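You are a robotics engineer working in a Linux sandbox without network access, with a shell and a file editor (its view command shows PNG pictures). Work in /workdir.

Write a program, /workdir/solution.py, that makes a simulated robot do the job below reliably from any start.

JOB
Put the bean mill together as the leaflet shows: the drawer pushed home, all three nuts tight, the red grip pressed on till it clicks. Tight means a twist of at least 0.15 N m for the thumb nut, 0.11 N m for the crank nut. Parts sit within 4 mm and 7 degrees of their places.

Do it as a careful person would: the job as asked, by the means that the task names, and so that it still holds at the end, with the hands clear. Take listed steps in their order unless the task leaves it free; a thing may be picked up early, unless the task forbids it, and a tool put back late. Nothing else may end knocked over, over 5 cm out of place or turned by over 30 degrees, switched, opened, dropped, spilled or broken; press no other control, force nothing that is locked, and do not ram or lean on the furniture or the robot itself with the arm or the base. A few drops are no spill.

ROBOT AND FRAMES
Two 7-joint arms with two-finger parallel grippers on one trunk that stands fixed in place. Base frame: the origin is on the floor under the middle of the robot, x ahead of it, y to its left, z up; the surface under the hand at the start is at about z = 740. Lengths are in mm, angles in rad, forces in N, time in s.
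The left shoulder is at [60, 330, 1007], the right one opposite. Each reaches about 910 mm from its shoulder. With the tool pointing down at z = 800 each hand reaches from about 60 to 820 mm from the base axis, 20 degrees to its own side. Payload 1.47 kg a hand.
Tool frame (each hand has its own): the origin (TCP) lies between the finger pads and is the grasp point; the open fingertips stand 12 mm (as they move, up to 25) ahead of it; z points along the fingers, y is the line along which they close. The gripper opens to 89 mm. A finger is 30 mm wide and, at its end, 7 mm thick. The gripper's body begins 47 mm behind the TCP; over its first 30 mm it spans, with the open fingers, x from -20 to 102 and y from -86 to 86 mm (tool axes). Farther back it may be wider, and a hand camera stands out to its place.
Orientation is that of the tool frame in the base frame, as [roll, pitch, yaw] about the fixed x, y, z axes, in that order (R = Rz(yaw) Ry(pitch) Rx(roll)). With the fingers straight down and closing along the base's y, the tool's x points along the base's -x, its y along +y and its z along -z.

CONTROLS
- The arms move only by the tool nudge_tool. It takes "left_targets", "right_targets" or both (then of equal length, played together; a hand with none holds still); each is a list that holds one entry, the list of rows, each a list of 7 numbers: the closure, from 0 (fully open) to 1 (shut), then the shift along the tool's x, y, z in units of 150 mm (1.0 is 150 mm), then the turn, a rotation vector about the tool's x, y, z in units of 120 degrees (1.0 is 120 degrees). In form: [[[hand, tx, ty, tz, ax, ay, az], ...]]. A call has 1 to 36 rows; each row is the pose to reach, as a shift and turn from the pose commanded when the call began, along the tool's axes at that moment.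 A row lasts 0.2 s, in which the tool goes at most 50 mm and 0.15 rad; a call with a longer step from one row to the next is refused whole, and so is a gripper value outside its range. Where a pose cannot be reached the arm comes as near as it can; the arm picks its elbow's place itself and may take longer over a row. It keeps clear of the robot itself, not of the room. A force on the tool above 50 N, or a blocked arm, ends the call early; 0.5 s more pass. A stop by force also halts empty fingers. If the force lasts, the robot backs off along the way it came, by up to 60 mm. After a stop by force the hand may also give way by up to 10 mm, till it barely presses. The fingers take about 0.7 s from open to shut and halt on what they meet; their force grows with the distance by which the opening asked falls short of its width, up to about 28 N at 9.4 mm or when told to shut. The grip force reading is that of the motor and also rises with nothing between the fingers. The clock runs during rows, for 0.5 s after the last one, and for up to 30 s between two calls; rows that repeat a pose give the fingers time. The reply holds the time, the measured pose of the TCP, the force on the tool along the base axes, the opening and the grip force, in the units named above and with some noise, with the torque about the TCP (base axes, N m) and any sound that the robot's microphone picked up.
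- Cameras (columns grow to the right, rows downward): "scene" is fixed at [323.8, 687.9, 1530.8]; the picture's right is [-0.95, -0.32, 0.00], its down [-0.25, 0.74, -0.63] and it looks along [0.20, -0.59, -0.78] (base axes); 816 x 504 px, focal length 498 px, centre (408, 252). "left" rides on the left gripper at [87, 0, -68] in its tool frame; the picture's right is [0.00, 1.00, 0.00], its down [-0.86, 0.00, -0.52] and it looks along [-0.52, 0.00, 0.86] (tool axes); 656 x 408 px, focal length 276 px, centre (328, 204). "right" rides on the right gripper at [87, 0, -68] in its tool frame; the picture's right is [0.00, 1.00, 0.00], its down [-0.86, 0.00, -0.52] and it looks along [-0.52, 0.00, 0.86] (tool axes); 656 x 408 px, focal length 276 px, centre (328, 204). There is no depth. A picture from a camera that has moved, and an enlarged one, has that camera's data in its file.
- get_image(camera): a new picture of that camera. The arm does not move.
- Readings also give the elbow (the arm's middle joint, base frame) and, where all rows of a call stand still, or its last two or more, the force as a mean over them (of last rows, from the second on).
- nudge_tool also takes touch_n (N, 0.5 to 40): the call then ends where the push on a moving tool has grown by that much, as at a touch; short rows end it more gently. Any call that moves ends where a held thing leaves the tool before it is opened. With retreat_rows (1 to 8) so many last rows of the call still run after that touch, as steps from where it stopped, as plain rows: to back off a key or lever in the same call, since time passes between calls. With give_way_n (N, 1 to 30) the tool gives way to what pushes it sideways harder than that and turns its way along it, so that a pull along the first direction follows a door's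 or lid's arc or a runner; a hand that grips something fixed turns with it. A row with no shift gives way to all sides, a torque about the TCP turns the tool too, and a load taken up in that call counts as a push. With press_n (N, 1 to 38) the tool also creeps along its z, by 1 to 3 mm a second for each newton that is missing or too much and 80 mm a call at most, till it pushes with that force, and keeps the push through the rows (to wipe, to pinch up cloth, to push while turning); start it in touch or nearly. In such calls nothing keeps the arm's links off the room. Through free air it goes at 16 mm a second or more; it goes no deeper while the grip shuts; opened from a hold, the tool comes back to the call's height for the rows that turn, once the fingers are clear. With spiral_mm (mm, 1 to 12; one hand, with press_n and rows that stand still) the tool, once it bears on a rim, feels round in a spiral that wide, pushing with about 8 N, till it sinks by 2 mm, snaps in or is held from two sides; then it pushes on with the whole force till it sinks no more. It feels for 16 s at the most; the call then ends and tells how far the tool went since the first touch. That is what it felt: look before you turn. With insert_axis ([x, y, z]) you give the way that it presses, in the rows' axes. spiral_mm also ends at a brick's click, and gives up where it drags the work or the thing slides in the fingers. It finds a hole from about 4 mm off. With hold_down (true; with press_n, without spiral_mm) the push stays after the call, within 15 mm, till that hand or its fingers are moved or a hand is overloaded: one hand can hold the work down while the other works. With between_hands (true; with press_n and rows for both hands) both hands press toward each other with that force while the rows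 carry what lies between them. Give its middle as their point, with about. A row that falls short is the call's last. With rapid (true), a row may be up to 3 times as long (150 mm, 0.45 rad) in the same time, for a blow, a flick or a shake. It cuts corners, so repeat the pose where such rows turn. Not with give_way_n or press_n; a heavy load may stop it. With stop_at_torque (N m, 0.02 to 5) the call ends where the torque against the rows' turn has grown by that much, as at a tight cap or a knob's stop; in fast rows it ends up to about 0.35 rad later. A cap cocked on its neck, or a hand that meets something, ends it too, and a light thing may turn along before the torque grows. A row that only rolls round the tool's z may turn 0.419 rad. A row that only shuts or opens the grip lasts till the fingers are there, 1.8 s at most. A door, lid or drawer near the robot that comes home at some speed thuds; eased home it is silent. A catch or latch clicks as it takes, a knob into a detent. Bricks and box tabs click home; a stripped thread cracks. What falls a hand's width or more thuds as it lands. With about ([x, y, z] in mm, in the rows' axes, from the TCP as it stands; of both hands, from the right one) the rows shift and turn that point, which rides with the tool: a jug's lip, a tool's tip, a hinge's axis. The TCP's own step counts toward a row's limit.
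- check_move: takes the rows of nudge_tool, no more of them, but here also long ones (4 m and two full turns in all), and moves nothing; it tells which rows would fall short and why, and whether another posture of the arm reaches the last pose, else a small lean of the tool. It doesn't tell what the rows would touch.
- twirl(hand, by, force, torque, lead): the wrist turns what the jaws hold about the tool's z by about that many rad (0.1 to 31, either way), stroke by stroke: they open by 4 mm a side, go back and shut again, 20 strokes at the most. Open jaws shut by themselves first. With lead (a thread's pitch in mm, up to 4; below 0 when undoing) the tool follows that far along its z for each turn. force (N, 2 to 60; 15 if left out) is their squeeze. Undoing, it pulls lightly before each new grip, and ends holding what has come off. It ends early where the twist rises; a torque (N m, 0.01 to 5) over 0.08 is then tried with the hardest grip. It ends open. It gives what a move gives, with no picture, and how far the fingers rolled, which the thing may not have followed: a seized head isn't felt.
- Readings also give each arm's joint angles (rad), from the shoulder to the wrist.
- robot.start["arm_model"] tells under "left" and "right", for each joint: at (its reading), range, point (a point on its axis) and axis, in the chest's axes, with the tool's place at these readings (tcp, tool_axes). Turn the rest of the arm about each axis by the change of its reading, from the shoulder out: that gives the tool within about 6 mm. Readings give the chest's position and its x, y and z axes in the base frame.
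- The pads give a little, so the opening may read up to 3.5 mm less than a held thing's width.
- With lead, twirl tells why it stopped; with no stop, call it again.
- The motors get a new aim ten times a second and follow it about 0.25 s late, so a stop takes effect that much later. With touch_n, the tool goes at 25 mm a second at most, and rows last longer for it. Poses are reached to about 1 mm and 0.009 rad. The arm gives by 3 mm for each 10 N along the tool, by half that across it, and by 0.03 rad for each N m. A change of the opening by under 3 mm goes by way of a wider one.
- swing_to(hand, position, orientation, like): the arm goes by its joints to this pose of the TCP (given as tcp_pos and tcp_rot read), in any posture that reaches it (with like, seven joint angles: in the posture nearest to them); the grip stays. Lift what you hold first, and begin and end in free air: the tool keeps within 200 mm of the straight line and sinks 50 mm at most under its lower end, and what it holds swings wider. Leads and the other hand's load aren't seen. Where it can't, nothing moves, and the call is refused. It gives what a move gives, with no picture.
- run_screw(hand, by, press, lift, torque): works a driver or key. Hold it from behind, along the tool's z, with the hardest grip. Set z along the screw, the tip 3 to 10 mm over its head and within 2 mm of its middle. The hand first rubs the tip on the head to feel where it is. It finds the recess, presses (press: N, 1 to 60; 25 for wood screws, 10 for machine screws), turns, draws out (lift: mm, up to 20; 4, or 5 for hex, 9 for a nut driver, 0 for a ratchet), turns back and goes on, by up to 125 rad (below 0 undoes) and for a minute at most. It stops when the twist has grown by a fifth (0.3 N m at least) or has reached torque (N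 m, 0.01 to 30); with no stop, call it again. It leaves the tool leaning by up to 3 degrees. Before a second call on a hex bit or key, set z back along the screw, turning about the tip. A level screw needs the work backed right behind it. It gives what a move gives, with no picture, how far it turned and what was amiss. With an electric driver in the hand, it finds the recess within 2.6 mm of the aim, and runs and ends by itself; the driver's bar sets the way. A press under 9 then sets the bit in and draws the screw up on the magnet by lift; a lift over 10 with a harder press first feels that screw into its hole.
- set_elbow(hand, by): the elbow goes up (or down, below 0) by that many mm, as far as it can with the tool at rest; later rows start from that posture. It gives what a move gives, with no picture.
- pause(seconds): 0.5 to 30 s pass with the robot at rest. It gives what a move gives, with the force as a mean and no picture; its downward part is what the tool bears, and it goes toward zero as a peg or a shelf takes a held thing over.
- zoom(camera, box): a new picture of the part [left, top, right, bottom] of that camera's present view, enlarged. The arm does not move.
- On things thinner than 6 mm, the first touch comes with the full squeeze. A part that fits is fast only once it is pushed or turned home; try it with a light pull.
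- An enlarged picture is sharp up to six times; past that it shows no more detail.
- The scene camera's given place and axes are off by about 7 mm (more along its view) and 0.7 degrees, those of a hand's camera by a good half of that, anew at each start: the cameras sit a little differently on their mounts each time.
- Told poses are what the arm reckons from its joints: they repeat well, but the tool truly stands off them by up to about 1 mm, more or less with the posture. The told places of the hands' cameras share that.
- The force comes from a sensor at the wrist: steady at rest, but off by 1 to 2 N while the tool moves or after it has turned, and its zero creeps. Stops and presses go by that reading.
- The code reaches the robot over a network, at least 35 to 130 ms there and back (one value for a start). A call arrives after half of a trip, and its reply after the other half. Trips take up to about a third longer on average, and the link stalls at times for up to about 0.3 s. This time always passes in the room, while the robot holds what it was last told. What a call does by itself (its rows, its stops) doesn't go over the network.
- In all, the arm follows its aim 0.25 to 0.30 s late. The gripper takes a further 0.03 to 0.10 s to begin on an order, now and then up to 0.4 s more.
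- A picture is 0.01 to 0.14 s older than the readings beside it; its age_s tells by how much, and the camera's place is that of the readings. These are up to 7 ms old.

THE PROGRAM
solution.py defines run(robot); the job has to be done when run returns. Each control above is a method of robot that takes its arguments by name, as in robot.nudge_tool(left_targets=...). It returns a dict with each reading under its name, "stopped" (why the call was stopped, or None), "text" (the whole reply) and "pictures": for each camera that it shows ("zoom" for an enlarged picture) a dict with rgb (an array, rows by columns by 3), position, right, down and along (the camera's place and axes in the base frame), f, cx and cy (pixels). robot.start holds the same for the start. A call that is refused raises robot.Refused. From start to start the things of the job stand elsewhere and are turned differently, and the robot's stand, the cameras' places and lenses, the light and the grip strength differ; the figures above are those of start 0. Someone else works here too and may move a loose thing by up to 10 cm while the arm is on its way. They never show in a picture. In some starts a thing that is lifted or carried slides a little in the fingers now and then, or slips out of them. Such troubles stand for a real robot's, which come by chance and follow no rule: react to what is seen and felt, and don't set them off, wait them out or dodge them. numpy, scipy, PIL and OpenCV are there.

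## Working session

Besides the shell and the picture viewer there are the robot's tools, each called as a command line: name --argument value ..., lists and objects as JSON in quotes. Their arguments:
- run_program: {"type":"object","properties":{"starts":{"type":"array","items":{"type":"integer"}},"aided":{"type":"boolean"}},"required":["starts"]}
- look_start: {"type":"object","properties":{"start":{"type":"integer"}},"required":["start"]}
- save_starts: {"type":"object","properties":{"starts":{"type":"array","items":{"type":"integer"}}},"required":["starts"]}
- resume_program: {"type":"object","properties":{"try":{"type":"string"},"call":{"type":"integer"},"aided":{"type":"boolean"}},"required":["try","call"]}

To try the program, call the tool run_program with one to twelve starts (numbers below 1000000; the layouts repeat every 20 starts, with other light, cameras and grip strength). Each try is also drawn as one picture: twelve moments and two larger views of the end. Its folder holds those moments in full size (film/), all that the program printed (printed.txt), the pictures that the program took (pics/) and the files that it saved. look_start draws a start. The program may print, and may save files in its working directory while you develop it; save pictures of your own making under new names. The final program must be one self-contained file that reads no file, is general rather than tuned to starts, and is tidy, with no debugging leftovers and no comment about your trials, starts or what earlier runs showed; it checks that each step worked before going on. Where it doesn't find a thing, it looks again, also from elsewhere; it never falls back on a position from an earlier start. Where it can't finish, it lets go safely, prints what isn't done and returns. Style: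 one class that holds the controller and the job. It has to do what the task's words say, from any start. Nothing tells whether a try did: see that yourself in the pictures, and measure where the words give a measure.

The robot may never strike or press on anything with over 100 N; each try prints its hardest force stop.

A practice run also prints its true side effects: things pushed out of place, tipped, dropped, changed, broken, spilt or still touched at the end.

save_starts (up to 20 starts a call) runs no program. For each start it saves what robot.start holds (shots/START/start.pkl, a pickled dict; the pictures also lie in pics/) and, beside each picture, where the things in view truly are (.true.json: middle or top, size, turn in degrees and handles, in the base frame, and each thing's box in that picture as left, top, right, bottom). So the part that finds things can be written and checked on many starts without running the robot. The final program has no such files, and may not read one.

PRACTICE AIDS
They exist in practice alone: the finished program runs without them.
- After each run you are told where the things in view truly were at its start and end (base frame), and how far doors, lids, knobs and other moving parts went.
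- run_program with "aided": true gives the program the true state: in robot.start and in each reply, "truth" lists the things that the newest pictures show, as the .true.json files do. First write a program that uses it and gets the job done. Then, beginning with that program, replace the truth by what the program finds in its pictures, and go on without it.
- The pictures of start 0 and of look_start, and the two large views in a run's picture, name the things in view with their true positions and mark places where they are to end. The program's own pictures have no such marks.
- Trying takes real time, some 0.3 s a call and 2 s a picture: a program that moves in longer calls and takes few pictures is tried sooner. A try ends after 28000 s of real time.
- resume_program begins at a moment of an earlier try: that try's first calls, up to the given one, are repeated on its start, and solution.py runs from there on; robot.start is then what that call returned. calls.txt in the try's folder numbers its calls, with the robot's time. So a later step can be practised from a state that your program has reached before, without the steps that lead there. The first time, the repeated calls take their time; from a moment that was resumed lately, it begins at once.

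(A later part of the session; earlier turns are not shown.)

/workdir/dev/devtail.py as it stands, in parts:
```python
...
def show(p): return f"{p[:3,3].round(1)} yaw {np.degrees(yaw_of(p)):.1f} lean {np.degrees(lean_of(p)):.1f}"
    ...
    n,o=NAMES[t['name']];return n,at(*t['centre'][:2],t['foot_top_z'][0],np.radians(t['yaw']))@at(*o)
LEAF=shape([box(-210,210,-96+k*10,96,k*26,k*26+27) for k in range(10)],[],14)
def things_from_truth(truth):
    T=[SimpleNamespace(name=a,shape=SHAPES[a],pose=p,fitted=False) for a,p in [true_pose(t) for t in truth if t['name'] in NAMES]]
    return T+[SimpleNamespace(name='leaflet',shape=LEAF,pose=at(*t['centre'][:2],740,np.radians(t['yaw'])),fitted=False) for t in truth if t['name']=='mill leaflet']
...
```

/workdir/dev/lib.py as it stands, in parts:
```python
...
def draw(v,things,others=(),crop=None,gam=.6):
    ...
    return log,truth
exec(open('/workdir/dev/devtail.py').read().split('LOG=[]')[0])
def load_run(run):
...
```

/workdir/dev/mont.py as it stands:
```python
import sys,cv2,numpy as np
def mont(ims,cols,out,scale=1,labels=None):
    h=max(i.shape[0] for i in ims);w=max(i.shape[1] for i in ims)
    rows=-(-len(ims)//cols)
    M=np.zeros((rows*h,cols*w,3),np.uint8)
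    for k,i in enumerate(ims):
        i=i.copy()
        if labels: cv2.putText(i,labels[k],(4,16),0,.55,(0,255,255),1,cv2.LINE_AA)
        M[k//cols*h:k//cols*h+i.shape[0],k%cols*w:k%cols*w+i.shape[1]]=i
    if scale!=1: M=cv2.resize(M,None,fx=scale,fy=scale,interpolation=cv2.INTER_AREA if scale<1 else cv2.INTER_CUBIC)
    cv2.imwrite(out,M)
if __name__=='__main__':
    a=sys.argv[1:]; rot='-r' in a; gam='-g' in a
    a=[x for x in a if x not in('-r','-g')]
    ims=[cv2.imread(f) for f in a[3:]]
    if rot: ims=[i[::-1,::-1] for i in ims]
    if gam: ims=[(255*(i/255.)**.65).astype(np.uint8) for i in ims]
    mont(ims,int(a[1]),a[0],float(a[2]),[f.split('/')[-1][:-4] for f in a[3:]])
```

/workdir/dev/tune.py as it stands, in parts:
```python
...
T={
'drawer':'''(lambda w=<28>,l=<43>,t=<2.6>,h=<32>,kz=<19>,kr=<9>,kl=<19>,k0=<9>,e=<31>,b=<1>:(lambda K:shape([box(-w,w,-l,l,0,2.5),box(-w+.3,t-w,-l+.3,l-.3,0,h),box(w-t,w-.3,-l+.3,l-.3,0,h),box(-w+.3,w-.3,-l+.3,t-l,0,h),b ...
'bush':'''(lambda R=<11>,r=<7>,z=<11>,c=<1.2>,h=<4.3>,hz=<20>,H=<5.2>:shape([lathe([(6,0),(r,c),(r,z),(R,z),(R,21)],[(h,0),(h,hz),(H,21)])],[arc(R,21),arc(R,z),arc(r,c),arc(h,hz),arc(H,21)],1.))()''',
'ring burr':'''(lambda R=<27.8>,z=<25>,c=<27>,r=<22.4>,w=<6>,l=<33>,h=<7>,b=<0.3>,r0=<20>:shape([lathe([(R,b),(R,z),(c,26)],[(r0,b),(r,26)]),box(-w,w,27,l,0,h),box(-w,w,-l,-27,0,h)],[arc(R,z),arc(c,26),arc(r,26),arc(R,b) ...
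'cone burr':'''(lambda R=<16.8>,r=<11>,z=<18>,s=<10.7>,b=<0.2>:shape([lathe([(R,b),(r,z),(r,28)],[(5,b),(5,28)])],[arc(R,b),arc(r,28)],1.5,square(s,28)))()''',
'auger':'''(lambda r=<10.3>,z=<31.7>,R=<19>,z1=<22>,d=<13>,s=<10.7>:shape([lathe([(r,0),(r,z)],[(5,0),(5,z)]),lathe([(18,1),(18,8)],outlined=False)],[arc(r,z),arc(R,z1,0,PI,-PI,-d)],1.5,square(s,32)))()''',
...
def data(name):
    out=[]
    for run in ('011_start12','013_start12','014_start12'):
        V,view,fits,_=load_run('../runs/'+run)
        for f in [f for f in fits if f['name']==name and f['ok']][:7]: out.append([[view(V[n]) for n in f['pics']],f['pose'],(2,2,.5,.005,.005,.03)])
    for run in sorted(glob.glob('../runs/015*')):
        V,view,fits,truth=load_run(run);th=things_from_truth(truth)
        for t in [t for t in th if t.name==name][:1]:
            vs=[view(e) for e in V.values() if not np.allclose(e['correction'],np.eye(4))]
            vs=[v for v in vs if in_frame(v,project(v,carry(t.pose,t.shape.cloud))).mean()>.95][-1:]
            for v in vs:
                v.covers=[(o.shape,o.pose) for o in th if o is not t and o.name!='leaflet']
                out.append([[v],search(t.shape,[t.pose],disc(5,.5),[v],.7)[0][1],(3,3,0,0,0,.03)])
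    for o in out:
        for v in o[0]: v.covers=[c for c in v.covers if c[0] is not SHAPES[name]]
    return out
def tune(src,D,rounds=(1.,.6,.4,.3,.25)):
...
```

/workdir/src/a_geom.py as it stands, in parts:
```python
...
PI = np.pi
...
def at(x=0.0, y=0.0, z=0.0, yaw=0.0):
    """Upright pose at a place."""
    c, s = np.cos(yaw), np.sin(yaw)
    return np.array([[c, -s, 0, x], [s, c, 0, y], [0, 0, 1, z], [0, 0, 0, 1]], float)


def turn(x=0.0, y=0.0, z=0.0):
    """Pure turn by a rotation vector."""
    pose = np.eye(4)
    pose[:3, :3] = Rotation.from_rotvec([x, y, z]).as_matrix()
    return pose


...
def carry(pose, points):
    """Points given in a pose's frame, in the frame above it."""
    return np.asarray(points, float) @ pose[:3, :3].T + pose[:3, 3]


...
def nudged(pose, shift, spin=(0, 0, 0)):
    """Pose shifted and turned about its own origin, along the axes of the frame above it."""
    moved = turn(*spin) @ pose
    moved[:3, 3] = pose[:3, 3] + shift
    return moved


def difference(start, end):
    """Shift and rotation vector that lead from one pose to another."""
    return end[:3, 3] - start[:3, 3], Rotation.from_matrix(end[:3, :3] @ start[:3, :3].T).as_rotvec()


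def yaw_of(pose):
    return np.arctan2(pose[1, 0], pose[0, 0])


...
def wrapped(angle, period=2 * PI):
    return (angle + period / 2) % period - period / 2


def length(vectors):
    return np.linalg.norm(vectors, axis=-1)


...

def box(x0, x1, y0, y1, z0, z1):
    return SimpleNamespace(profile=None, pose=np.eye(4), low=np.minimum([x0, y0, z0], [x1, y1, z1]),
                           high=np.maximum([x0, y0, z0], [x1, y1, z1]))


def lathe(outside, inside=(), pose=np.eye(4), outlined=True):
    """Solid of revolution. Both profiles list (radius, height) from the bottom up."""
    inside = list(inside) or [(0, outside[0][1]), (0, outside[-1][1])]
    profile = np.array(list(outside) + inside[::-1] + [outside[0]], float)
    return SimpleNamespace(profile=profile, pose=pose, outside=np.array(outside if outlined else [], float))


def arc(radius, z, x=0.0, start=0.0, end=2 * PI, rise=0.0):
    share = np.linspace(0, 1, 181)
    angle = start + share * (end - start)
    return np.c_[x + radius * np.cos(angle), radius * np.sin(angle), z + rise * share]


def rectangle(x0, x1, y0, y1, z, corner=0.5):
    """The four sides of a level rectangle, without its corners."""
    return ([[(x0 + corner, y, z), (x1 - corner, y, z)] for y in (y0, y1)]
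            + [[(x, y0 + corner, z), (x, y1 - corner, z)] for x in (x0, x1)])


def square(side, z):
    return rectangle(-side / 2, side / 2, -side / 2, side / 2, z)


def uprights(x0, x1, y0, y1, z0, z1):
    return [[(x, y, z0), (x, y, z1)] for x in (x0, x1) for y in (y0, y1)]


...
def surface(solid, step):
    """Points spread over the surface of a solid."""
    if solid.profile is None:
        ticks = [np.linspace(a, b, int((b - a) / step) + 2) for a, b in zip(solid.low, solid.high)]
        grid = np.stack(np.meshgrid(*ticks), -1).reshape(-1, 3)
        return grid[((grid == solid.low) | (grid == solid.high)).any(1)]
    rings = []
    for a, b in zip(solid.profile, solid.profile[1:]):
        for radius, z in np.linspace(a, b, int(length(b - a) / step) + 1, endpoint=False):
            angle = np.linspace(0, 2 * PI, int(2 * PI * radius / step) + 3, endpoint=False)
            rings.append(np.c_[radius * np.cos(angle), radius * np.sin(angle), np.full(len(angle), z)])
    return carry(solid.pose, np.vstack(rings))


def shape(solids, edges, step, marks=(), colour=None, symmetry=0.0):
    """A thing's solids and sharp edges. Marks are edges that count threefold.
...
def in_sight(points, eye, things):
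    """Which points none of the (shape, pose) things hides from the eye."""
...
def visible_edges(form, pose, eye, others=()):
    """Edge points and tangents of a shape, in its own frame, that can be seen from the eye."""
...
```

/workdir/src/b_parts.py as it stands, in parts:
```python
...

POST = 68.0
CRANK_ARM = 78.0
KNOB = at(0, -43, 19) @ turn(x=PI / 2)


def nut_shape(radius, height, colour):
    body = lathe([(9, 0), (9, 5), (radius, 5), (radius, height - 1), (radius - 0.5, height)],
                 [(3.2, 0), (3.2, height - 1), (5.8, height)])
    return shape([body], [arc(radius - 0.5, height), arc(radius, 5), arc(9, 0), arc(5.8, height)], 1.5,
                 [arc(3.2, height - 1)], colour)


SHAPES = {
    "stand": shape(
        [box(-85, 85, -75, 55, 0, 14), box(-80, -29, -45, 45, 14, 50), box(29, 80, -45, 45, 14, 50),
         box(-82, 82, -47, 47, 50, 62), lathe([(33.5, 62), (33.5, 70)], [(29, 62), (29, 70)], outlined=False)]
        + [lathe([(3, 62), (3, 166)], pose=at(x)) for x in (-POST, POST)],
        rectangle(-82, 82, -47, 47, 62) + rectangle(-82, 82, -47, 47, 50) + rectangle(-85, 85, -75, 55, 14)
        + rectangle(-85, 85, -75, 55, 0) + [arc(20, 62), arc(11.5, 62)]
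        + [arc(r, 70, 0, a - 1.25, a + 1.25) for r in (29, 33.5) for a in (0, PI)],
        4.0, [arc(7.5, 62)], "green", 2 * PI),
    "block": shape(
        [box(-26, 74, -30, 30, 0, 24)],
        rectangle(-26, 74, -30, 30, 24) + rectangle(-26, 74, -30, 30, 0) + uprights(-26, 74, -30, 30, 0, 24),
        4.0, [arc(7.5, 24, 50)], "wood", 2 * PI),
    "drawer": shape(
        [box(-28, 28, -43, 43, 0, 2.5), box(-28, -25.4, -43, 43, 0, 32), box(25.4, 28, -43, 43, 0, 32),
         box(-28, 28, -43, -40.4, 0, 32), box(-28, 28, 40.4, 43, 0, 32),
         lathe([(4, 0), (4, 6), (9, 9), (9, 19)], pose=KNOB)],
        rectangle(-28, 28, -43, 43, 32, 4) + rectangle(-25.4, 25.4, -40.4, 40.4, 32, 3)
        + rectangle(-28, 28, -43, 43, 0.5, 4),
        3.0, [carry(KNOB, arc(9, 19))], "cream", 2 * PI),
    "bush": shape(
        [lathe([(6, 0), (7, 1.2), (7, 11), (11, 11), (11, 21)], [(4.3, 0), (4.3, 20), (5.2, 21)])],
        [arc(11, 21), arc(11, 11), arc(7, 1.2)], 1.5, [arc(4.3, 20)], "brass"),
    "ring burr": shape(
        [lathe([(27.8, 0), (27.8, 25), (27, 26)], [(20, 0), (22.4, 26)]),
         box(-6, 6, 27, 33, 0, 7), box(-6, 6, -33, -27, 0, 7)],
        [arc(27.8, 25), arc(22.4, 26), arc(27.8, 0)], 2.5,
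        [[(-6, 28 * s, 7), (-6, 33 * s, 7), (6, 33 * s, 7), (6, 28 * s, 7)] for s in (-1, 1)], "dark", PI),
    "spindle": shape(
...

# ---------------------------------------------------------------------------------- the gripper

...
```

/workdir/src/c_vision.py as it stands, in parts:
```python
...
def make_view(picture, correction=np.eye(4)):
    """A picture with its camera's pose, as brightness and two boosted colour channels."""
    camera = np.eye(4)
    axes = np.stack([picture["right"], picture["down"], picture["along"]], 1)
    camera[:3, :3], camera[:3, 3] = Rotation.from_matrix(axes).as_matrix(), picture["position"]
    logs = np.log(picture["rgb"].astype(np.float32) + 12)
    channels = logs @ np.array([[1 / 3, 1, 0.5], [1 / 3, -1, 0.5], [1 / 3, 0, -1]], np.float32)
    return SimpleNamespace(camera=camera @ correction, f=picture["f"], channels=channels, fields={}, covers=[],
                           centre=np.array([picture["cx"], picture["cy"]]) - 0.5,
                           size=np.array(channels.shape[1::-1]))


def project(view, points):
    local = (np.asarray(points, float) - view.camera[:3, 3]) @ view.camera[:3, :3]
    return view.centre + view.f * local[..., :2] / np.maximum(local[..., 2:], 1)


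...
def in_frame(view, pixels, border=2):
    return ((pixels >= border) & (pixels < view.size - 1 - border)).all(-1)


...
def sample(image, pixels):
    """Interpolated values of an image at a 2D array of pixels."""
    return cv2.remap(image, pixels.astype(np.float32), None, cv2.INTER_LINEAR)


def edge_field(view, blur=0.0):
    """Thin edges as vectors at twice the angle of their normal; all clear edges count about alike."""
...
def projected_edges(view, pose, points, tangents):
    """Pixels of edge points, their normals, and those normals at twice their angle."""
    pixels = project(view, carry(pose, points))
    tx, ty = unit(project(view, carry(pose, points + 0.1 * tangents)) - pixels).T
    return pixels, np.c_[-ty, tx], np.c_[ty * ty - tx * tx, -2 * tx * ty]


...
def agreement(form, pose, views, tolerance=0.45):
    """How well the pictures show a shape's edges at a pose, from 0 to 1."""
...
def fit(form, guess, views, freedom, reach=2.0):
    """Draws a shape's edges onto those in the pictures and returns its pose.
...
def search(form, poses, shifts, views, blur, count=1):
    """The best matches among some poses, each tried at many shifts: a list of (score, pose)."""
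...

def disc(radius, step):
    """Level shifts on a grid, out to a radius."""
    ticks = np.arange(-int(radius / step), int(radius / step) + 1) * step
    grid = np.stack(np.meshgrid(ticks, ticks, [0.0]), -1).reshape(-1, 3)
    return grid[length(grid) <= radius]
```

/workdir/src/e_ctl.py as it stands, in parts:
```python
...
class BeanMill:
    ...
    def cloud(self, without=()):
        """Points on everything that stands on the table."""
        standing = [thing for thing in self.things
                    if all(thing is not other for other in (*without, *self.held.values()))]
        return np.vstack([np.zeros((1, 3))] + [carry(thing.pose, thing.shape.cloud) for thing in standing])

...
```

View /tmp/m.png

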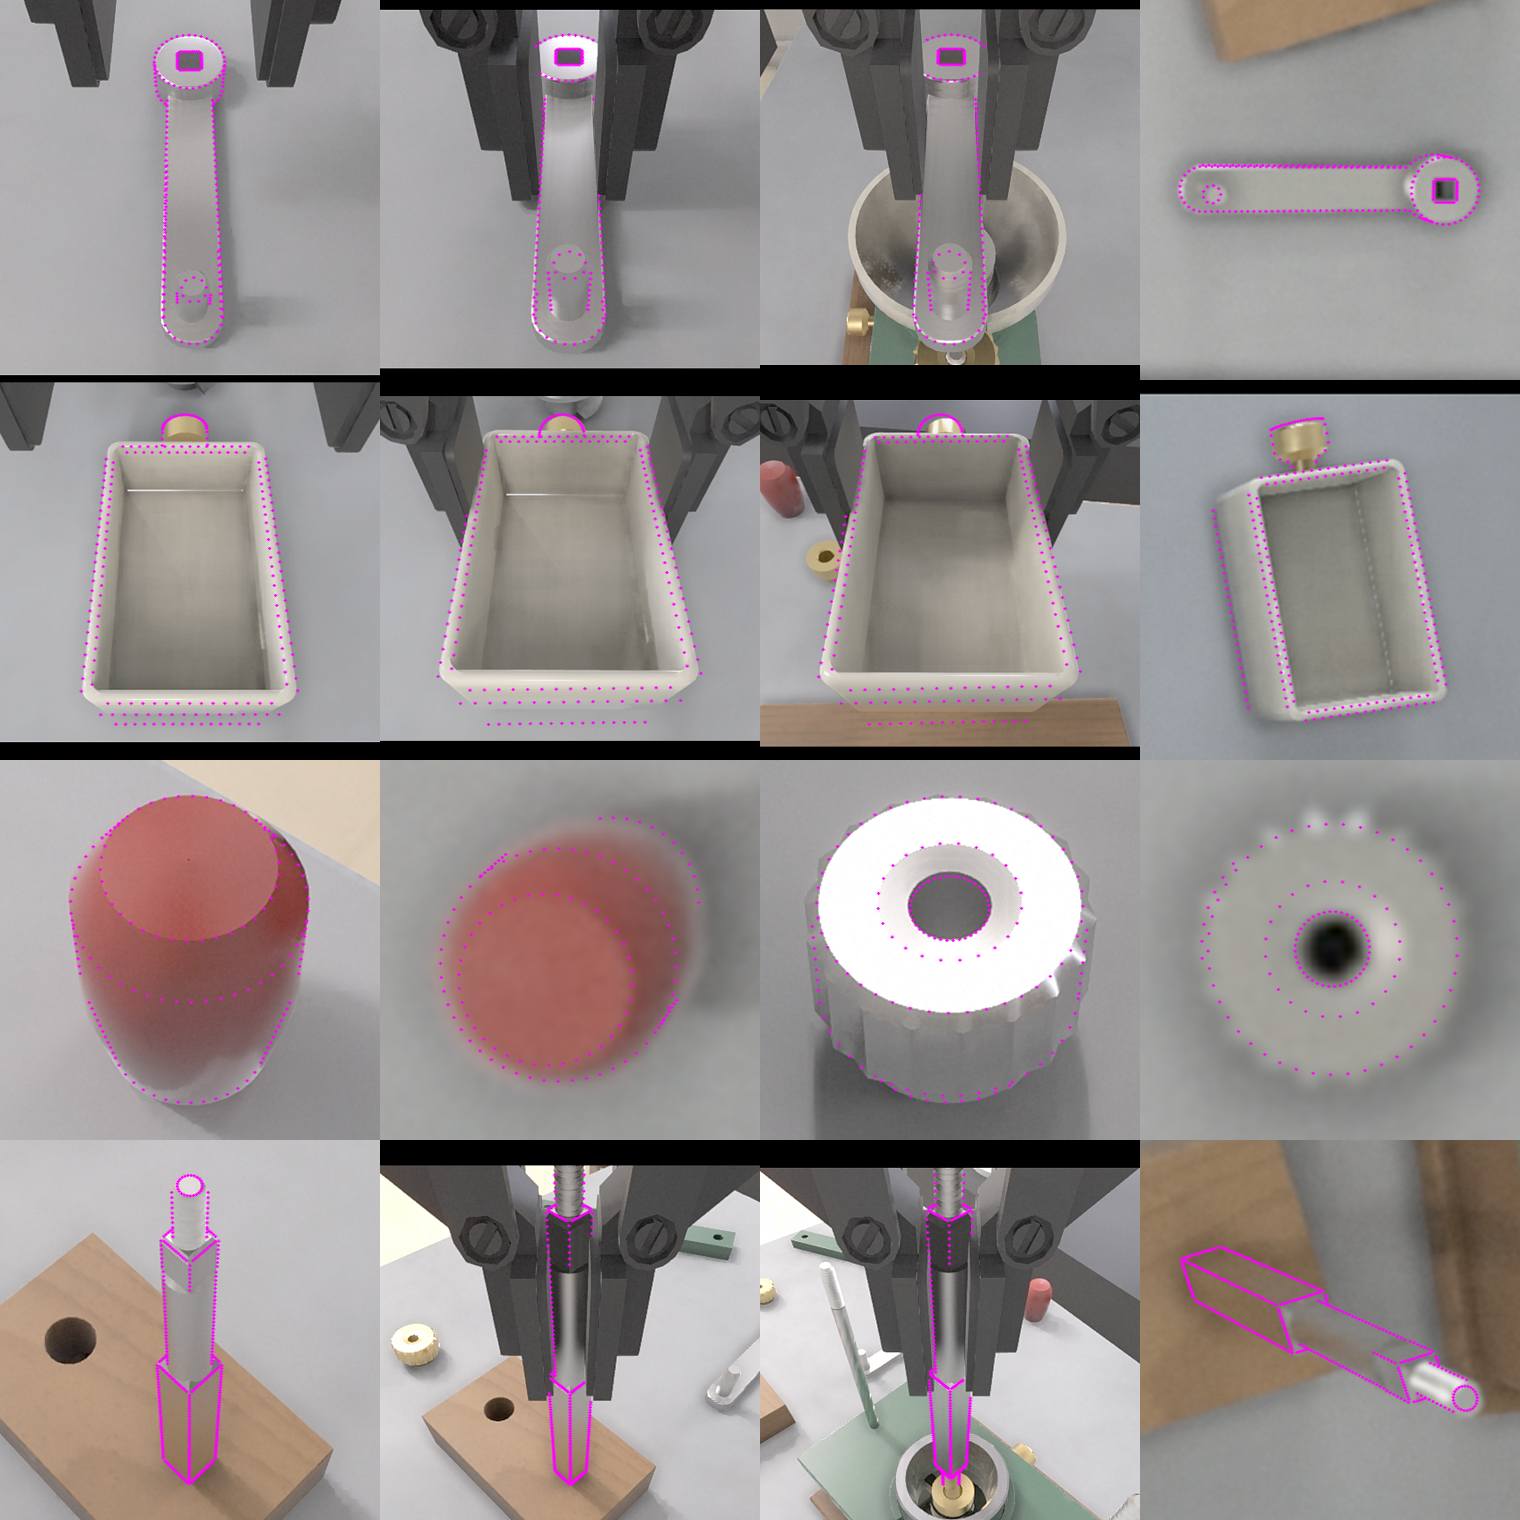

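```bash
cd /workdir/dev && cat > t9.py <<'E'
from tune import *
src='''(lambda w=<28>,l=<43>,t=<2.8>,h=<31.3>,b=<1>:(lambda K:shape([box(-w,w,-l,l,0,2.5),box(-w+.3,t-w,-l+.3,l-.3,0,h),box(w-t,w-.3,-l+.3,l-.3,0,h),box(-w+.3,w-.3,-l+.3,t-l,0,h),box(-w+.3,w-.3,l-t,l-.3,0,h)],rectangle(-w,w,-l,l,h,4)+rectangle(t-w,w-t,t-l,l-t,h,3)+rectangle(-w,w,-l,l,b,4),2.))(0))()'''
D=data('drawer');f=eval(re.sub(r'[<>]','',src))
for o in D: o[1]=search(f,[o[1]],disc(5,.5),o[0],.5)[0][1]
print(tune(src,D,(.6,.6,.4,.3,.25)))
src2=src.replace('b=<1>:','b=<1>,kz=<16.5>,kr=<8.8>,kl=<19>,k0=<9>:').replace('l-.3,0,h)],','l-.3,0,h),lathe([(4,0),(4,k0),(kr,k0),(kr,kl)],pose=K)],').replace(',2.))(0))','+[carry(K,arc(kr,kl)),carry(K,arc(kr,k0))],2.))(at(0,-43,kz)@turn(x=PI/2)))')
print(tune(src2,D,(.8,.6,.6,.4,.3,.25)))
f=eval(re.sub(r'[<>]','',src2))
ims=[draw(o[0][-1],[(f,o[1])],crop=380) for o in D[:3]+D[-1:]]
mont(ims,4,'/tmp/m.png')
V,view,fits,truth=load_run('../runs/015_start26')
mont([draw(view(e),[]) for e in V.values() if not np.allclose(e['correction'],np.eye(4))],4,'/tmp/m2.png',.6)
print([t for t in truth if 'leaf' in t['name']])
E
python3 t9.py
```

```text
0.50->0.50 w=28>28.03 l=43>43.08 t=2.8>3.12 h=31.3>31.00 b=1>2.34
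0.48->0.49 w=28>28.03 l=43>43.11 t=2.8>3.08 h=31.3>30.76 b=1>2.08 kz=16.5>16.53 kr=8.8>8.54 kl=19>18.46 k0=9>9.07
[{'name': 'mill leaflet', 'centre': [797.0, 3.0, 873.0], 'size': [420.0, 193.0, 265.0], 'yaw': -92.0, 'tilt': 0, 'foot_top_z': [740.0, 1005.0]}]
```

View /tmp/m.png

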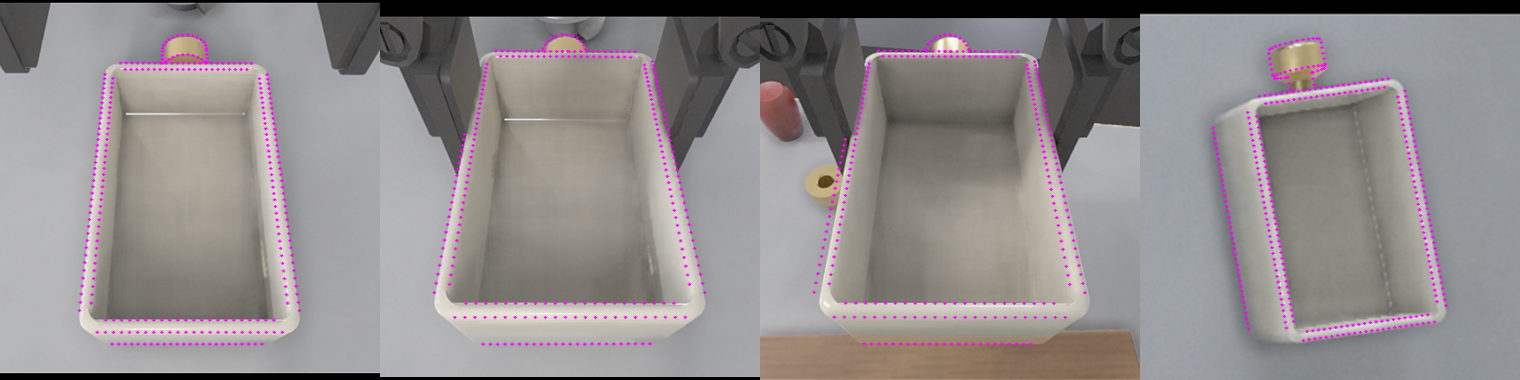

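View /tmp/m2.png

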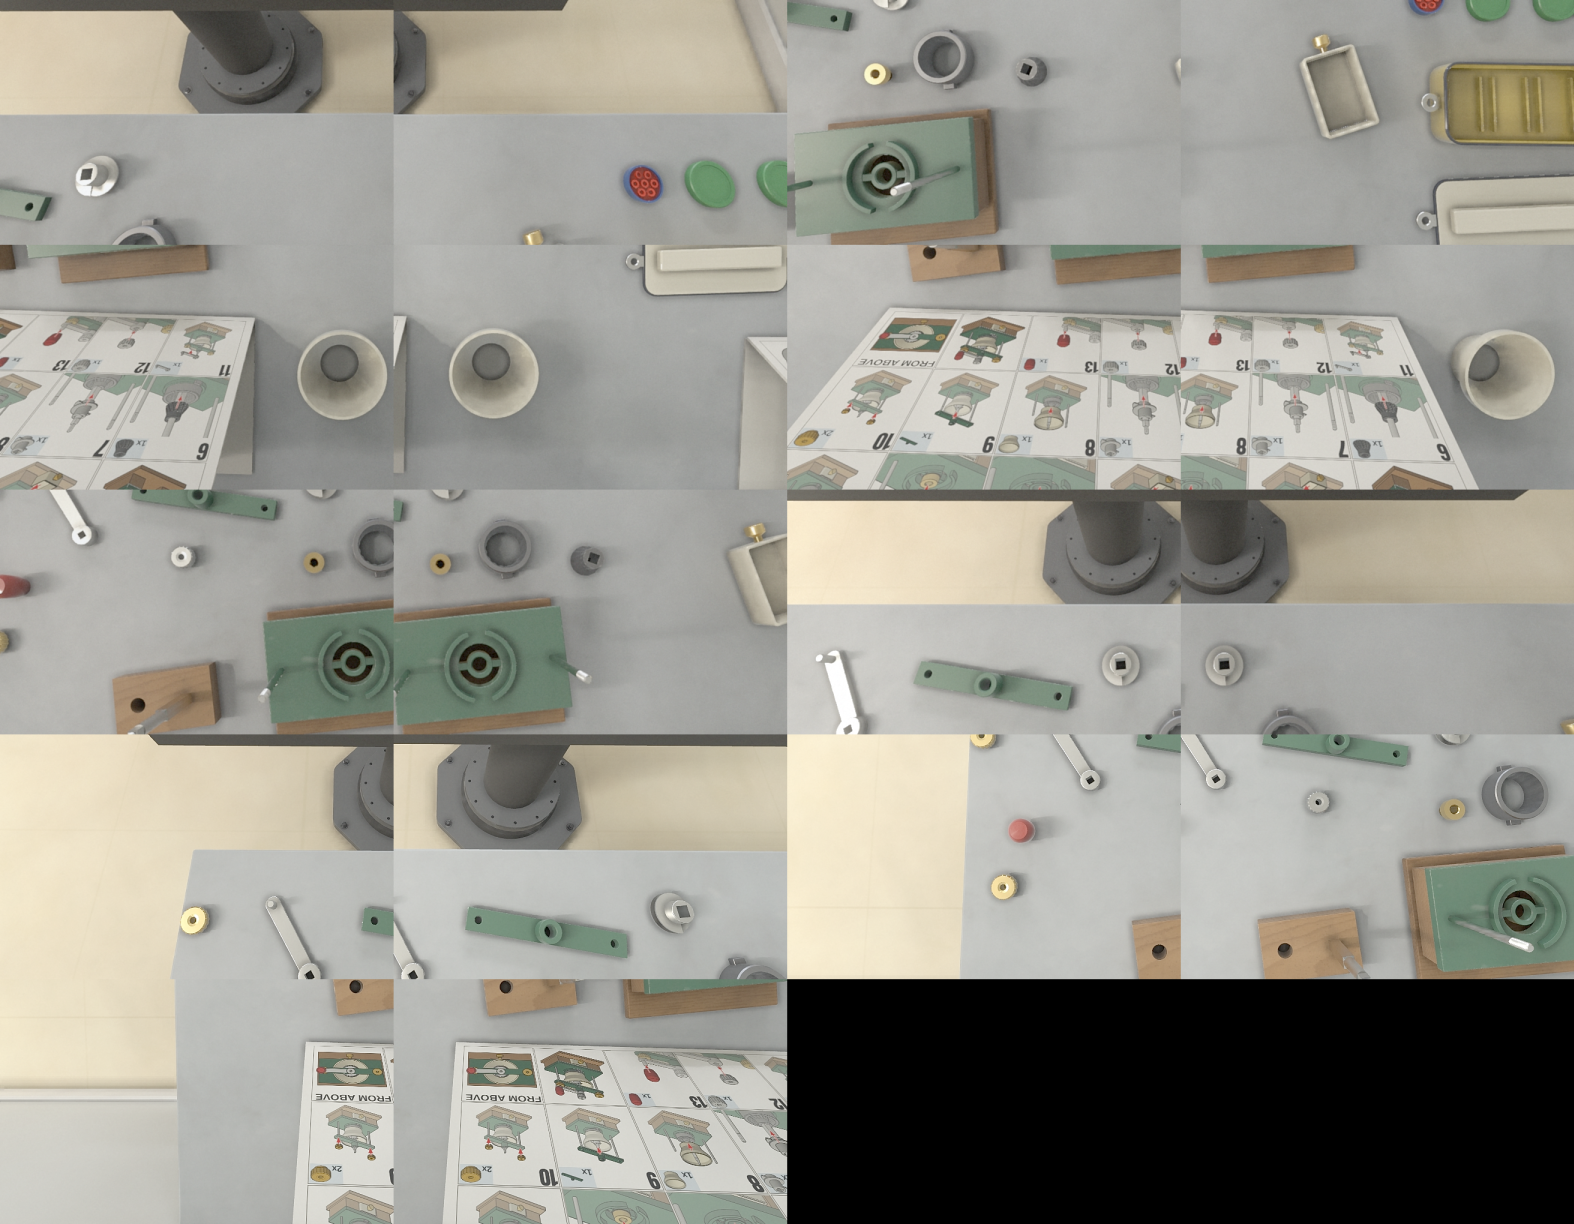

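```bash
cd /workdir && python3 - <<'E'
import re
s=open('src/a_geom.py').read()
s=s.replace('''def box(x0, x1, y0, y1, z0, z1):
    return SimpleNamespace(profile=None, pose=np.eye(4), low''','''def box(x0, x1, y0, y1, z0, z1, pose=np.eye(4)):
    return SimpleNamespace(profile=None, pose=pose, low''')
s=s.replace("return grid[((grid == solid.low) | (grid == solid.high)).any(1)]","return carry(solid.pose, grid[((grid == solid.low) | (grid == solid.high)).any(1)])")
open('src/a_geom.py','w').write(s)
s=open('src/b_parts.py').read()
a=s.index('POST = 68.0');b=s.index('# ---------------------------------------------------------------------------------- the gripper')
s=s[:a]+'''POST = 68.0
CRANK_ARM = 78.0
KNOB = at(0, -43, 16.5) @ turn(x=PI / 2)
BOARD = at(0, -96, 2) @ turn(x=0.96)


def nut_shape(radius, height, colour):
    body = lathe([(9, 0), (9, 4.7), (radius, 4.7), (radius, height - 1), (radius - 0.5, height)],
                 [(3.3, 0), (3.3, height - 0.6), (5.8, height)])
    return shape([body], [arc(radius - 0.5, height), arc(radius, 4.7), arc(9, 0), arc(5.8, height)], 1.5,
                 [arc(3.3, height - 0.6)], colour)


SHAPES = {
    "leaflet": shape(
        [box(-210, 210, 0, 321, -3, 0, BOARD), box(-207, 207, -35, 96, 0, 80), box(-207, 207, 25, 96, 0, 165)],
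        [carry(BOARD, side) for side in rectangle(-210, 210, 0, 321, 0)], 12.0, (), None, 2 * PI),
    "stand": shape(
        [box(-84.7, 84.7, -74.7, 54.7, 0, 13.7), box(-80, -29, -45, 45, 14, 50), box(29, 80, -45, 45, 14, 50),
         box(-82, 82, -47, 47, 50, 61.3), lathe([(33, 62), (33, 70)], [(28.8, 62), (28.8, 70)], outlined=False)]
        + [lathe([(2.9, 62), (2.9, 166)], pose=at(x)) for x in (-POST, POST)],
        rectangle(-82, 82, -47, 47, 61.3) + rectangle(-82, 82, -47, 47, 50) + [arc(19.7, 61.5), arc(12, 61.7)]
        + rectangle(-84.7, 84.7, -74.7, 54.7, 13.7) + rectangle(-84.7, 84.7, -74.7, 54.7, 0)
        + [arc(r, 70, 0, a - 1.25, a + 1.25) for r in (28.8, 33) for a in (0, PI)],
        4.0, [arc(7.3, 61.7)], "green", 2 * PI),
    "block": shape(
        [box(-26, 74, -30, 30, 0, 23.7)],
        rectangle(-26, 74, -30, 30, 23.7) + rectangle(-26, 74, -30, 30, 0) + uprights(-26, 74, -30, 30, 0, 23.7),
        4.0, [arc(7.3, 23.7, 50)], "wood", 2 * PI),
    "drawer": shape(
        [box(-28, 28, -43, 43, 0, 2), box(-28, -25, -43, 43, 0, 31), box(25, 28, -43, 43, 0, 31),
         box(-28, 28, -43, -40, 0, 31), box(-28, 28, 40, 43, 0, 31),
         lathe([(4, 0), (4, 9), (8.6, 9), (8.6, 18.6)], pose=KNOB)],
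        rectangle(-28, 28, -43, 43, 31, 4) + rectangle(-25, 25, -40, 40, 31, 3) + rectangle(-28, 28, -43, 43, 2, 4),
        3.0, [carry(KNOB, arc(8.6, z)) for z in (9, 18.6)], "cream", 2 * PI),
    "bush": shape(
        [lathe([(6, 0), (7, 1.2), (7, 12), (11, 12), (11, 21)], [(4.4, 0), (4.4, 20), (5.2, 21)])],
        [arc(11, 21), arc(11, 12), arc(7, 1.2)], 1.5, [arc(4.4, 20)], "brass"),
    "ring burr": shape(
        [lathe([(27.9, 0), (27.9, 25), (27, 26)], [(19, 0), (22.4, 26)]),
         box(-6, 6, 27, 33, 0, 7.5), box(-6, 6, -33, -27, 0, 7.5)],
        [arc(27.9, 25), arc(22.4, 26), arc(27.9, 0)], 2.5,
        [[(-6, 28 * s, 7.5), (-6, 33 * s, 7.5), (6, 33 * s, 7.5), (6, 28 * s, 7.5)] for s in (-1, 1)], "dark", PI),
    "spindle": shape(
        [lathe([(4, 0), (4, 20)]), box(-5, 5, -5, 5, 20, 80.6), lathe([(4.9, 80.6), (4.9, 121.2)]),
         box(-3.5, 3.5, -3.5, 3.5, 121.2, 131.2), lathe([(2.9, 131.2), (2.9, 146), (2.2, 147)])],
        uprights(-5, 5, -5, 5, 20, 80.6) + uprights(-3.5, 3.5, -3.5, 3.5, 121.2, 131.2), 1.5,
        square(10, 80.6) + square(10, 20) + square(7, 131.2) + [arc(2.2, 147)], None, PI / 2),
    "cone burr": shape(
        [lathe([(16.7, 0), (11, 18), (11, 28)], [(5.25, 0), (5.25, 28)])],
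        [arc(16.7, 0), arc(11, 28)], 1.8, square(10.5, 28), "dark", PI / 2),
    "auger": shape(
        [lathe([(10.4, 0), (10.4, 32)], [(5.25, 0), (5.25, 32)]), lathe([(18.5, 1), (18.5, 8)], outlined=False)],
        [arc(10.4, 31.7), arc(19, 20.5, 0, PI, -PI, -11.5)], 1.8, square(10.5, 32), "steel", PI / 2),
    "hopper": shape(
        [lathe([(32, 0), (32, 12), (47, 46), (47, 58)],
               [(28.5, 0), (28.5, 6), (22.6, 6), (22.6, 8.5), (43.8, 47), (43.8, 58)])],
        [arc(47, 58), arc(43.8, 58), arc(32, 0), arc(22.6, 6.4)], 3.5, (), "cream"),
    "bridge": shape(
        [box(-80, 80, -11, 11, 0, 9.8), lathe([(10.8, 9.8), (10.8, 30)], [(5.3, 9.8), (5.3, 29), (6.3, 30)])],
        rectangle(-80, 80, -11, 11, 9.8) + rectangle(-80, 80, -11, 11, 0), 3.5,
        [arc(10.8, 30), arc(5.3, 29), arc(3.6, 9.8, -POST), arc(3.6, 9.8, POST)], "green", PI),
    "thumb nut": nut_shape(12.8, 15, "brass"),
    "crank": shape(
        [lathe([(11, 0), (11, 12)], [(3.7, 0), (3.7, 12)]), box(9, 84, -7, 7, 0, 5),
         lathe([(3.9, 5), (3.9, 23), (3.2, 24)], pose=at(CRANK_ARM))],
        [arc(11, 12), arc(11, 0), arc(7.9, 5, CRANK_ARM, -PI / 2, PI / 2), arc(3.2, 24, CRANK_ARM)]
        + [[(10, 7.1 * s, z), (CRANK_ARM, 7.9 * s, z)] for s in (-1, 1) for z in (0, 5)],
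        2.0, square(7.4, 12), "steel", 2 * PI),
    "crank nut": nut_shape(11.3, 17, "steel"),
    "grip": shape(
        [lathe([(9, 0), (11.5, 14), (12.5, 24), (11.6, 30), (9, 34)])], [arc(9, 34), arc(9, 0)], 1.5, (), "red"),
}


'''+s[b:]
open('src/b_parts.py','w').write(s)
s=open('dev/devtail.py').read()
s=s.replace("LEAF=shape([box(-210,210,-96+k*10,96,k*26,k*26+27) for k in range(10)],[],14)","LEAF=SHAPES['leaflet']")
open('dev/devtail.py','w').write(s)
E
cd dev && cat > t10.py <<'E'
from tune import *
def tint(form,pose,views):
    out=[]
    for v in views:
        P=carry(pose,form.cloud[::len(form.cloud)//150+1]);px=project(v,P);ok=in_frame(v,px)
        if ok.mean()<.6: continue
        ok&=in_sight(P,v.camera[:3,3],[c for c in v.covers if c[0] is not form])
        if ok.mean()<.5: continue
        bg=np.median(v.channels[::8,::8].reshape(-1,3),0)
        ring=project(v,carry(pose,arc(form.radius+12,0)[::5]+form.middle*(1,1,0)));ring=ring[in_frame(v,ring)]
        if len(ring)<5: continue
        bg=np.median(sample(v.channels,ring[None])[0],0)
        out.append(np.median(sample(v.channels,px[ok][None])[0],0)-bg)
    return out
C={};ims=[]
for run in sorted(glob.glob('../runs/015*')):
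    V,view,fits,truth=load_run(run);th=things_from_truth(truth)
    vs=[view(e) for e in V.values() if not np.allclose(e['correction'],np.eye(4))]
    for v in vs: v.covers+=[(o.shape,o.pose) for o in th]
    for t in th:
        C.setdefault(t.name,[]).extend(tint(t.shape,t.pose,vs))
        if t.name=='leaflet':
            p=fit(t.shape,t.pose,vs,(5,5,0,0,0,.03),4);print(run[-2:],round(agreement(t.shape,p,vs,2),2),difference(t.pose,p)[0],'stand',show([o for o in th if o.name=='stand'][0].pose),'leaf',show(t.pose)[:-9],len(th))
for n,c in C.items(): print(n,len(c),np.percentile(c,[0,5,50,95,100],axis=0).T.round(2).tolist())
Dd=data('crank')
for o in Dd[:3]+Dd[-1:]:
    ims.append(draw(o[0][-1],[(SHAPES['crank'],fit(SHAPES['crank'],o[1],o[0],(2,2,1,.02,.02,.03),1))],crop=380))
mont(ims,4,'/tmp/m.png')
E
python3 t10.py
```

```text
22 0.62 [-0.39 -0.88  0.  ] stand [456.2 106.  740. ] yaw -1.0 lean 0.0 leaf [718. -80. 740.] yaw -90.0 16
25 0.66 [-0.88 -2.25  0.  ] stand [504.  -56.3 740. ] yaw -92.0 lean 0.0 leaf [777. -50. 740.] yaw -90.0 16
26 0.71 [-0.72  0.11  0.  ] stand [584.   72.1 740. ] yaw 95.0 lean 0.0 leaf [797.   3. 740.] yaw -92.0 16
27 0.56 [ 0.99 -2.87  0.  ] stand [413.  50. 740.] yaw -90.0 lean 0.0 leaf [668.  31. 740.] yaw -90.0 16
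28 0.7 [-1.   -1.85  0.  ] stand [403.1  17.6 740. ] yaw 81.0 lean 0.0 leaf [727.  50. 740.] yaw -90.0 16
29 0.64 [-1.5   1.11  0.  ] stand [414.   91.5 740. ] yaw 87.0 lean 0.0 leaf [678.  84. 740.] yaw -89.0 16
34 0.66 [-1.59 -1.38  0.  ] stand [401.   23.3 740. ] yaw -94.0 lean 0.0 leaf [677.   0. 740.] yaw -90.0 16
stand 32 [[-0.6, -0.58, -0.49, -0.3, -0.26], [-0.27, -0.26, -0.24, -0.11, -0.11], [-0.05, 0.04, 0.05, 0.06, 0.06]]
drawer 38 [[-0.4, -0.29, -0.14, 0.06, 0.18], [0.02, 0.03, 0.05, 0.06, 0.07], [0.07, 0.11, 0.14, 0.16, 0.16]]
bush 42 [[-0.32, -0.29, -0.17, 0.17, 0.28], [-0.01, 0.06, 0.15, 0.17, 0.18], [0.14, 0.3, 0.47, 0.51, 0.51]]
spindle 31 [[-0.55, -0.54, -0.42, -0.28, -0.11], [0.01, 0.04, 0.14, 0.23, 0.24], [0.03, 0.06, 0.18, 0.35, 0.4]]
cone burr 41 [[-0.75, -0.71, -0.56, -0.43, -0.34], [0.01, 0.01, 0.01, 0.02, 0.02], [-0.0, -0.0, 0.01, 0.02, 0.02]]
ring burr 46 [[-0.6, -0.57, -0.42, -0.35, -0.33], [0.0, 0.0, 0.01, 0.01, 0.02], [-0.01, -0.01, 0.0, 0.01, 0.01]]
auger 38 [[-0.22, -0.18, -0.09, 0.05, 0.05], [0.01, 0.01, 0.02, 0.03, 0.03], [0.03, 0.04, 0.05, 0.06, 0.07]]
hopper 23 [[-0.19, -0.17, -0.06, 0.04, 0.05], [0.03, 0.03, 0.04, 0.04, 0.04], [0.09, 0.1, 0.11, 0.12, 0.12]]
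bridge 44 [[-0.67, -0.65, -0.56, -0.49, -0.45], [-0.3, -0.27, -0.23, -0.17, -0.15], [-0.19, 0.03, 0.04, 0.05, 0.05]]
crank 34 [[-0.2, -0.18, -0.01, 0.37, 0.64], [-0.01, 0.0, 0.02, 0.03, 0.03], [-0.04, 0.01, 0.04, 0.06, 0.06]]
thumb nut 68 [[-0.42, -0.26, -0.09, 0.24, 0.33], [0.02, 0.03, 0.15, 0.17, 0.18], [0.05, 0.09, 0.48, 0.51, 0.52]]
crank nut 37 [[-0.26, -0.17, -0.05, 0.2, 0.31], [-0.01, 0.01, 0.02, 0.02, 0.02], [-0.02, 0.0, 0.04, 0.05, 0.06]]
grip 34 [[-0.99, -0.86, -0.53, -0.44, -0.42], [0.47, 0.48, 0.62, 0.69, 0.71], [0.26, 0.27, 0.36, 0.41, 0.42]]
block 31 [[-0.44, -0.43, -0.36, -0.3, -0.17], [0.22, 0.23, 0.26, 0.28, 0.28], [0.33, 0.35, 0.44, 0.46, 0.46]]
leaflet 6 [[-0.12, -0.05, 0.2, 0.56, 0.58], [-0.0, -0.0, 0.02, 0.02, 0.03], [-0.0, -0.0, 0.0, 0.03, 0.03]]
```

View /tmp/m.png

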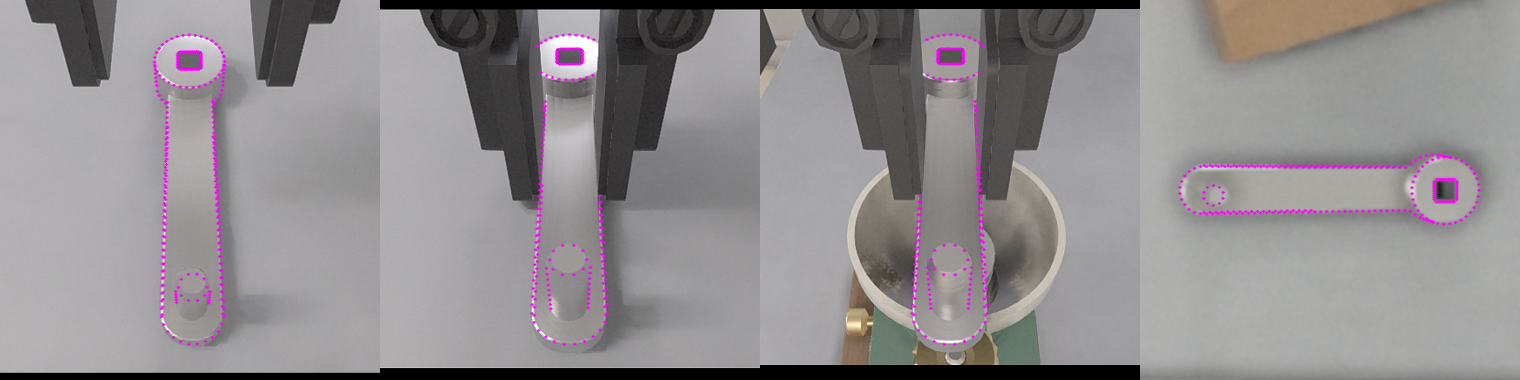

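```bash
cd /workdir && python3 - <<'E'
s=open('src/b_parts.py').read()
s=s.replace('''BOARD = at(0, -96, 2) @ turn(x=0.96)
''','''BOARD = at(0, -96, 2) @ turn(x=0.96)

# Brightness, redness and yellowness against the table, as logarithms.
TINTS = {"green": (-0.5, -0.23, 0.05), "cream": (-0.1, 0.05, 0.12), "brass": (-0.1, 0.15, 0.45), "dark": (-0.5, 0, 0),
         "steel": (0, 0.02, 0.04), "red": (-0.55, 0.6, 0.35), "wood": (-0.35, 0.26, 0.44)}
''')
open('src/b_parts.py','w').write(s)
s=open('src/c_vision.py').read()
s=s.replace('''def disc(radius, step):''','''def yaws(form, step):
    """Turns about z that move no point of a shape farther than the step from one to the next."""
    count = int(form.symmetry * length(form.points[:, :2] - form.middle[:2]).max() / step) + 1
    return np.arange(count) * form.symmetry / count


def scan(form, poses, spots, views, blur):
    """For each spot, the best score of a shape's upper edges there, and which of the poses gives it."""
    scores, weights = np.zeros((2, len(poses), len(spots)), np.float32)
    for row, pose in enumerate(poses):
        points, tangents = visible_edges(form, pose, np.array([0, 0, 400.0]))
        chosen = np.linspace(0, len(points) - 1, 36).astype(int)
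        for view in views:
            near = np.flatnonzero(in_frame(view, project(view, spots), -form.radius / 2))
            for batch in np.array_split(near, len(near) // 8000 + 1) if len(near) else ():
                central = nudged(pose, spots[batch].mean(0))
                doubled = projected_edges(view, central, points[chosen], tangents[chosen])[2].astype(np.float32)
                centres = ((spots[batch] - view.camera[:3, 3]) @ view.camera[:3, :3]).astype(np.float32)
                arms = (carry(pose, points[chosen]) @ view.camera[:3, :3]).astype(np.float32)
                x, y, z = (centres[:, None, k] + arms[:, k] for k in range(3))
                u, v = (float(view.f) * w / z + float(c) for w, c in zip((x, y), view.centre))
                values = cv2.remap(edge_field(view, 1.5 * blur), u, v, cv2.INTER_NEAREST)
                scores[row, batch] += values.reshape(len(batch), -1) @ doubled.ravel()
                weights[row, batch] += cv2.remap(view.frame, u, v, cv2.INTER_NEAREST).sum(1)
    scores /= weights + 18
    return scores.max(0), scores.argmax(0)


def off_colour(form, pose, views):
    """How far the colour at a pose is from the shape's own, in the view where it comes nearest."""
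    if form.colour is None:
        return 0.0
    misses, ring = [0.3], arc(form.radius + 12, 0)[::4] + carry(pose, form.middle)
    for view in views:
        own, around = project(view, carry(pose, form.cloud[::len(form.cloud) // 150 + 1])), project(view, ring)
        if in_frame(view, own).mean() > 0.6 and in_frame(view, around).mean() > 0.2:
            own, around = (np.median(sample(view.channels, pixels[None, in_frame(view, pixels)])[0], axis=0)
                           for pixels in (own, around))
            misses.append(length((own - around - TINTS[form.colour]) * (0.4, 1, 1)))
    return min(misses)


def sightings(name, views, low, high, count=8):
    """Likely poses of a thing that stands between two corners of the table: a list of (score, name, pose)."""
    form = SHAPES[name]
    blur = 0.8 + form.radius / 45
    spots = np.mgrid[low[0]:high[0]:1.7 * blur, low[1]:high[1]:1.7 * blur, low[2]:low[2] + 1].reshape(3, -1).T
    poses = [at(yaw=angle) @ at(*-form.middle[:2]) for angle in yaws(form, 3.5 * blur)]
    scores, choices = scan(form, poses, spots, views, blur)
    found = []
    for _ in range(count):
        best = scores.argmax()
        scores[length(spots - spots[best]) < form.radius / 2] = -1
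        turns = np.linspace(-2, 2, 5) * blur / form.radius if form.radius > 45 else yaws(form, 4)
        flips = (0, PI) if form.symmetry > PI else (0,)
        guesses = [at(*spots[best], flip + angle) @ poses[choices[best]] for angle in turns for flip in flips]
        near = [view for view in views if in_frame(view, project(view, carry(guesses[0], form.points))).mean() > 0.2]
        pose = search(form, guesses, disc(3 * blur, blur / 2), near, blur / 2)[0][1]
        pose = fit(form, pose, near, (3, 3, 0, 0, 0, 0.03 * bool(form.symmetry)), blur / 2)
        score = agreement(form, pose, near, blur / 2) - max(off_colour(form, pose, near) - 0.08, 0)
        found.append((score, name, pose))
    return found


def disc(radius, step):''')
s=s.replace("size=np.array(channels.shape[1::-1]))","size=np.array(channels.shape[1::-1]), frame=np.ones(channels.shape[:2], np.uint8))")
open('src/c_vision.py','w').write(s)
E
cd dev && cat > t11.py <<'E'
from lib import *
import os
for run in sorted(glob.glob('../runs/015*'))[int(sys.argv[1])::int(sys.argv[2])]:
    V,view,fits,truth=load_run(run);th=things_from_truth(truth)
    vs=[view(e) for e in V.values() if not np.allclose(e['correction'],np.eye(4))]
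    out=[];t0=time.time();R={}
    for name in SHAPES:
        if name=='spindle': continue
        t1=time.time();f=R[name]=sightings(name,vs,(190,-450,740),(930,560,740));T=[t.pose for t in th if t.name==name];form=SHAPES[name]
        good=lambda p:any(length(p[:3,3]-q[:3,3])<6 and (not form.symmetry or abs(wrapped(yaw_of(p)-yaw_of(q),form.symmetry))<.15) for q in T)
        g=[(k,s) for k,(s,_,p) in enumerate(f) if good(p)];b=[s for s,_,p in f if not good(p)]
        out.append(f"{name[:7]}:"+','.join(f'{k}/{s:.2f}' for k,s in g[:len(T)])+('' if T else '?')+f"|{max(b,default=0):.2f}"+(f" {time.time()-t1:.0f}s" if len(sys.argv)>3 else ''))
    print(run[-2:],f'{time.time()-t0:.0f}s',' '.join(out).replace('0.','.'),flush=True)
E
export OMP_NUM_THREADS=1; python3 t11.py 0 12 t
```

```text
20 45s leaflet:?|.72 3s stand:0/.66|-.02 5s block:0/.65|.23 7s drawer:|.33 8s bush:0/.58|.25 1s ring bu:0/.48|.16 5s cone bu:0/.54|.23 2s auger:0/.46|.26 2s hopper:0/.57|.14 1s bridge:0/.56|.30 3s thumb n:0/.38,2/.41|.21 1s crank:2/.50|.37 7s crank n:1/.35|.25 1s grip:0/.40|.08 0s
```

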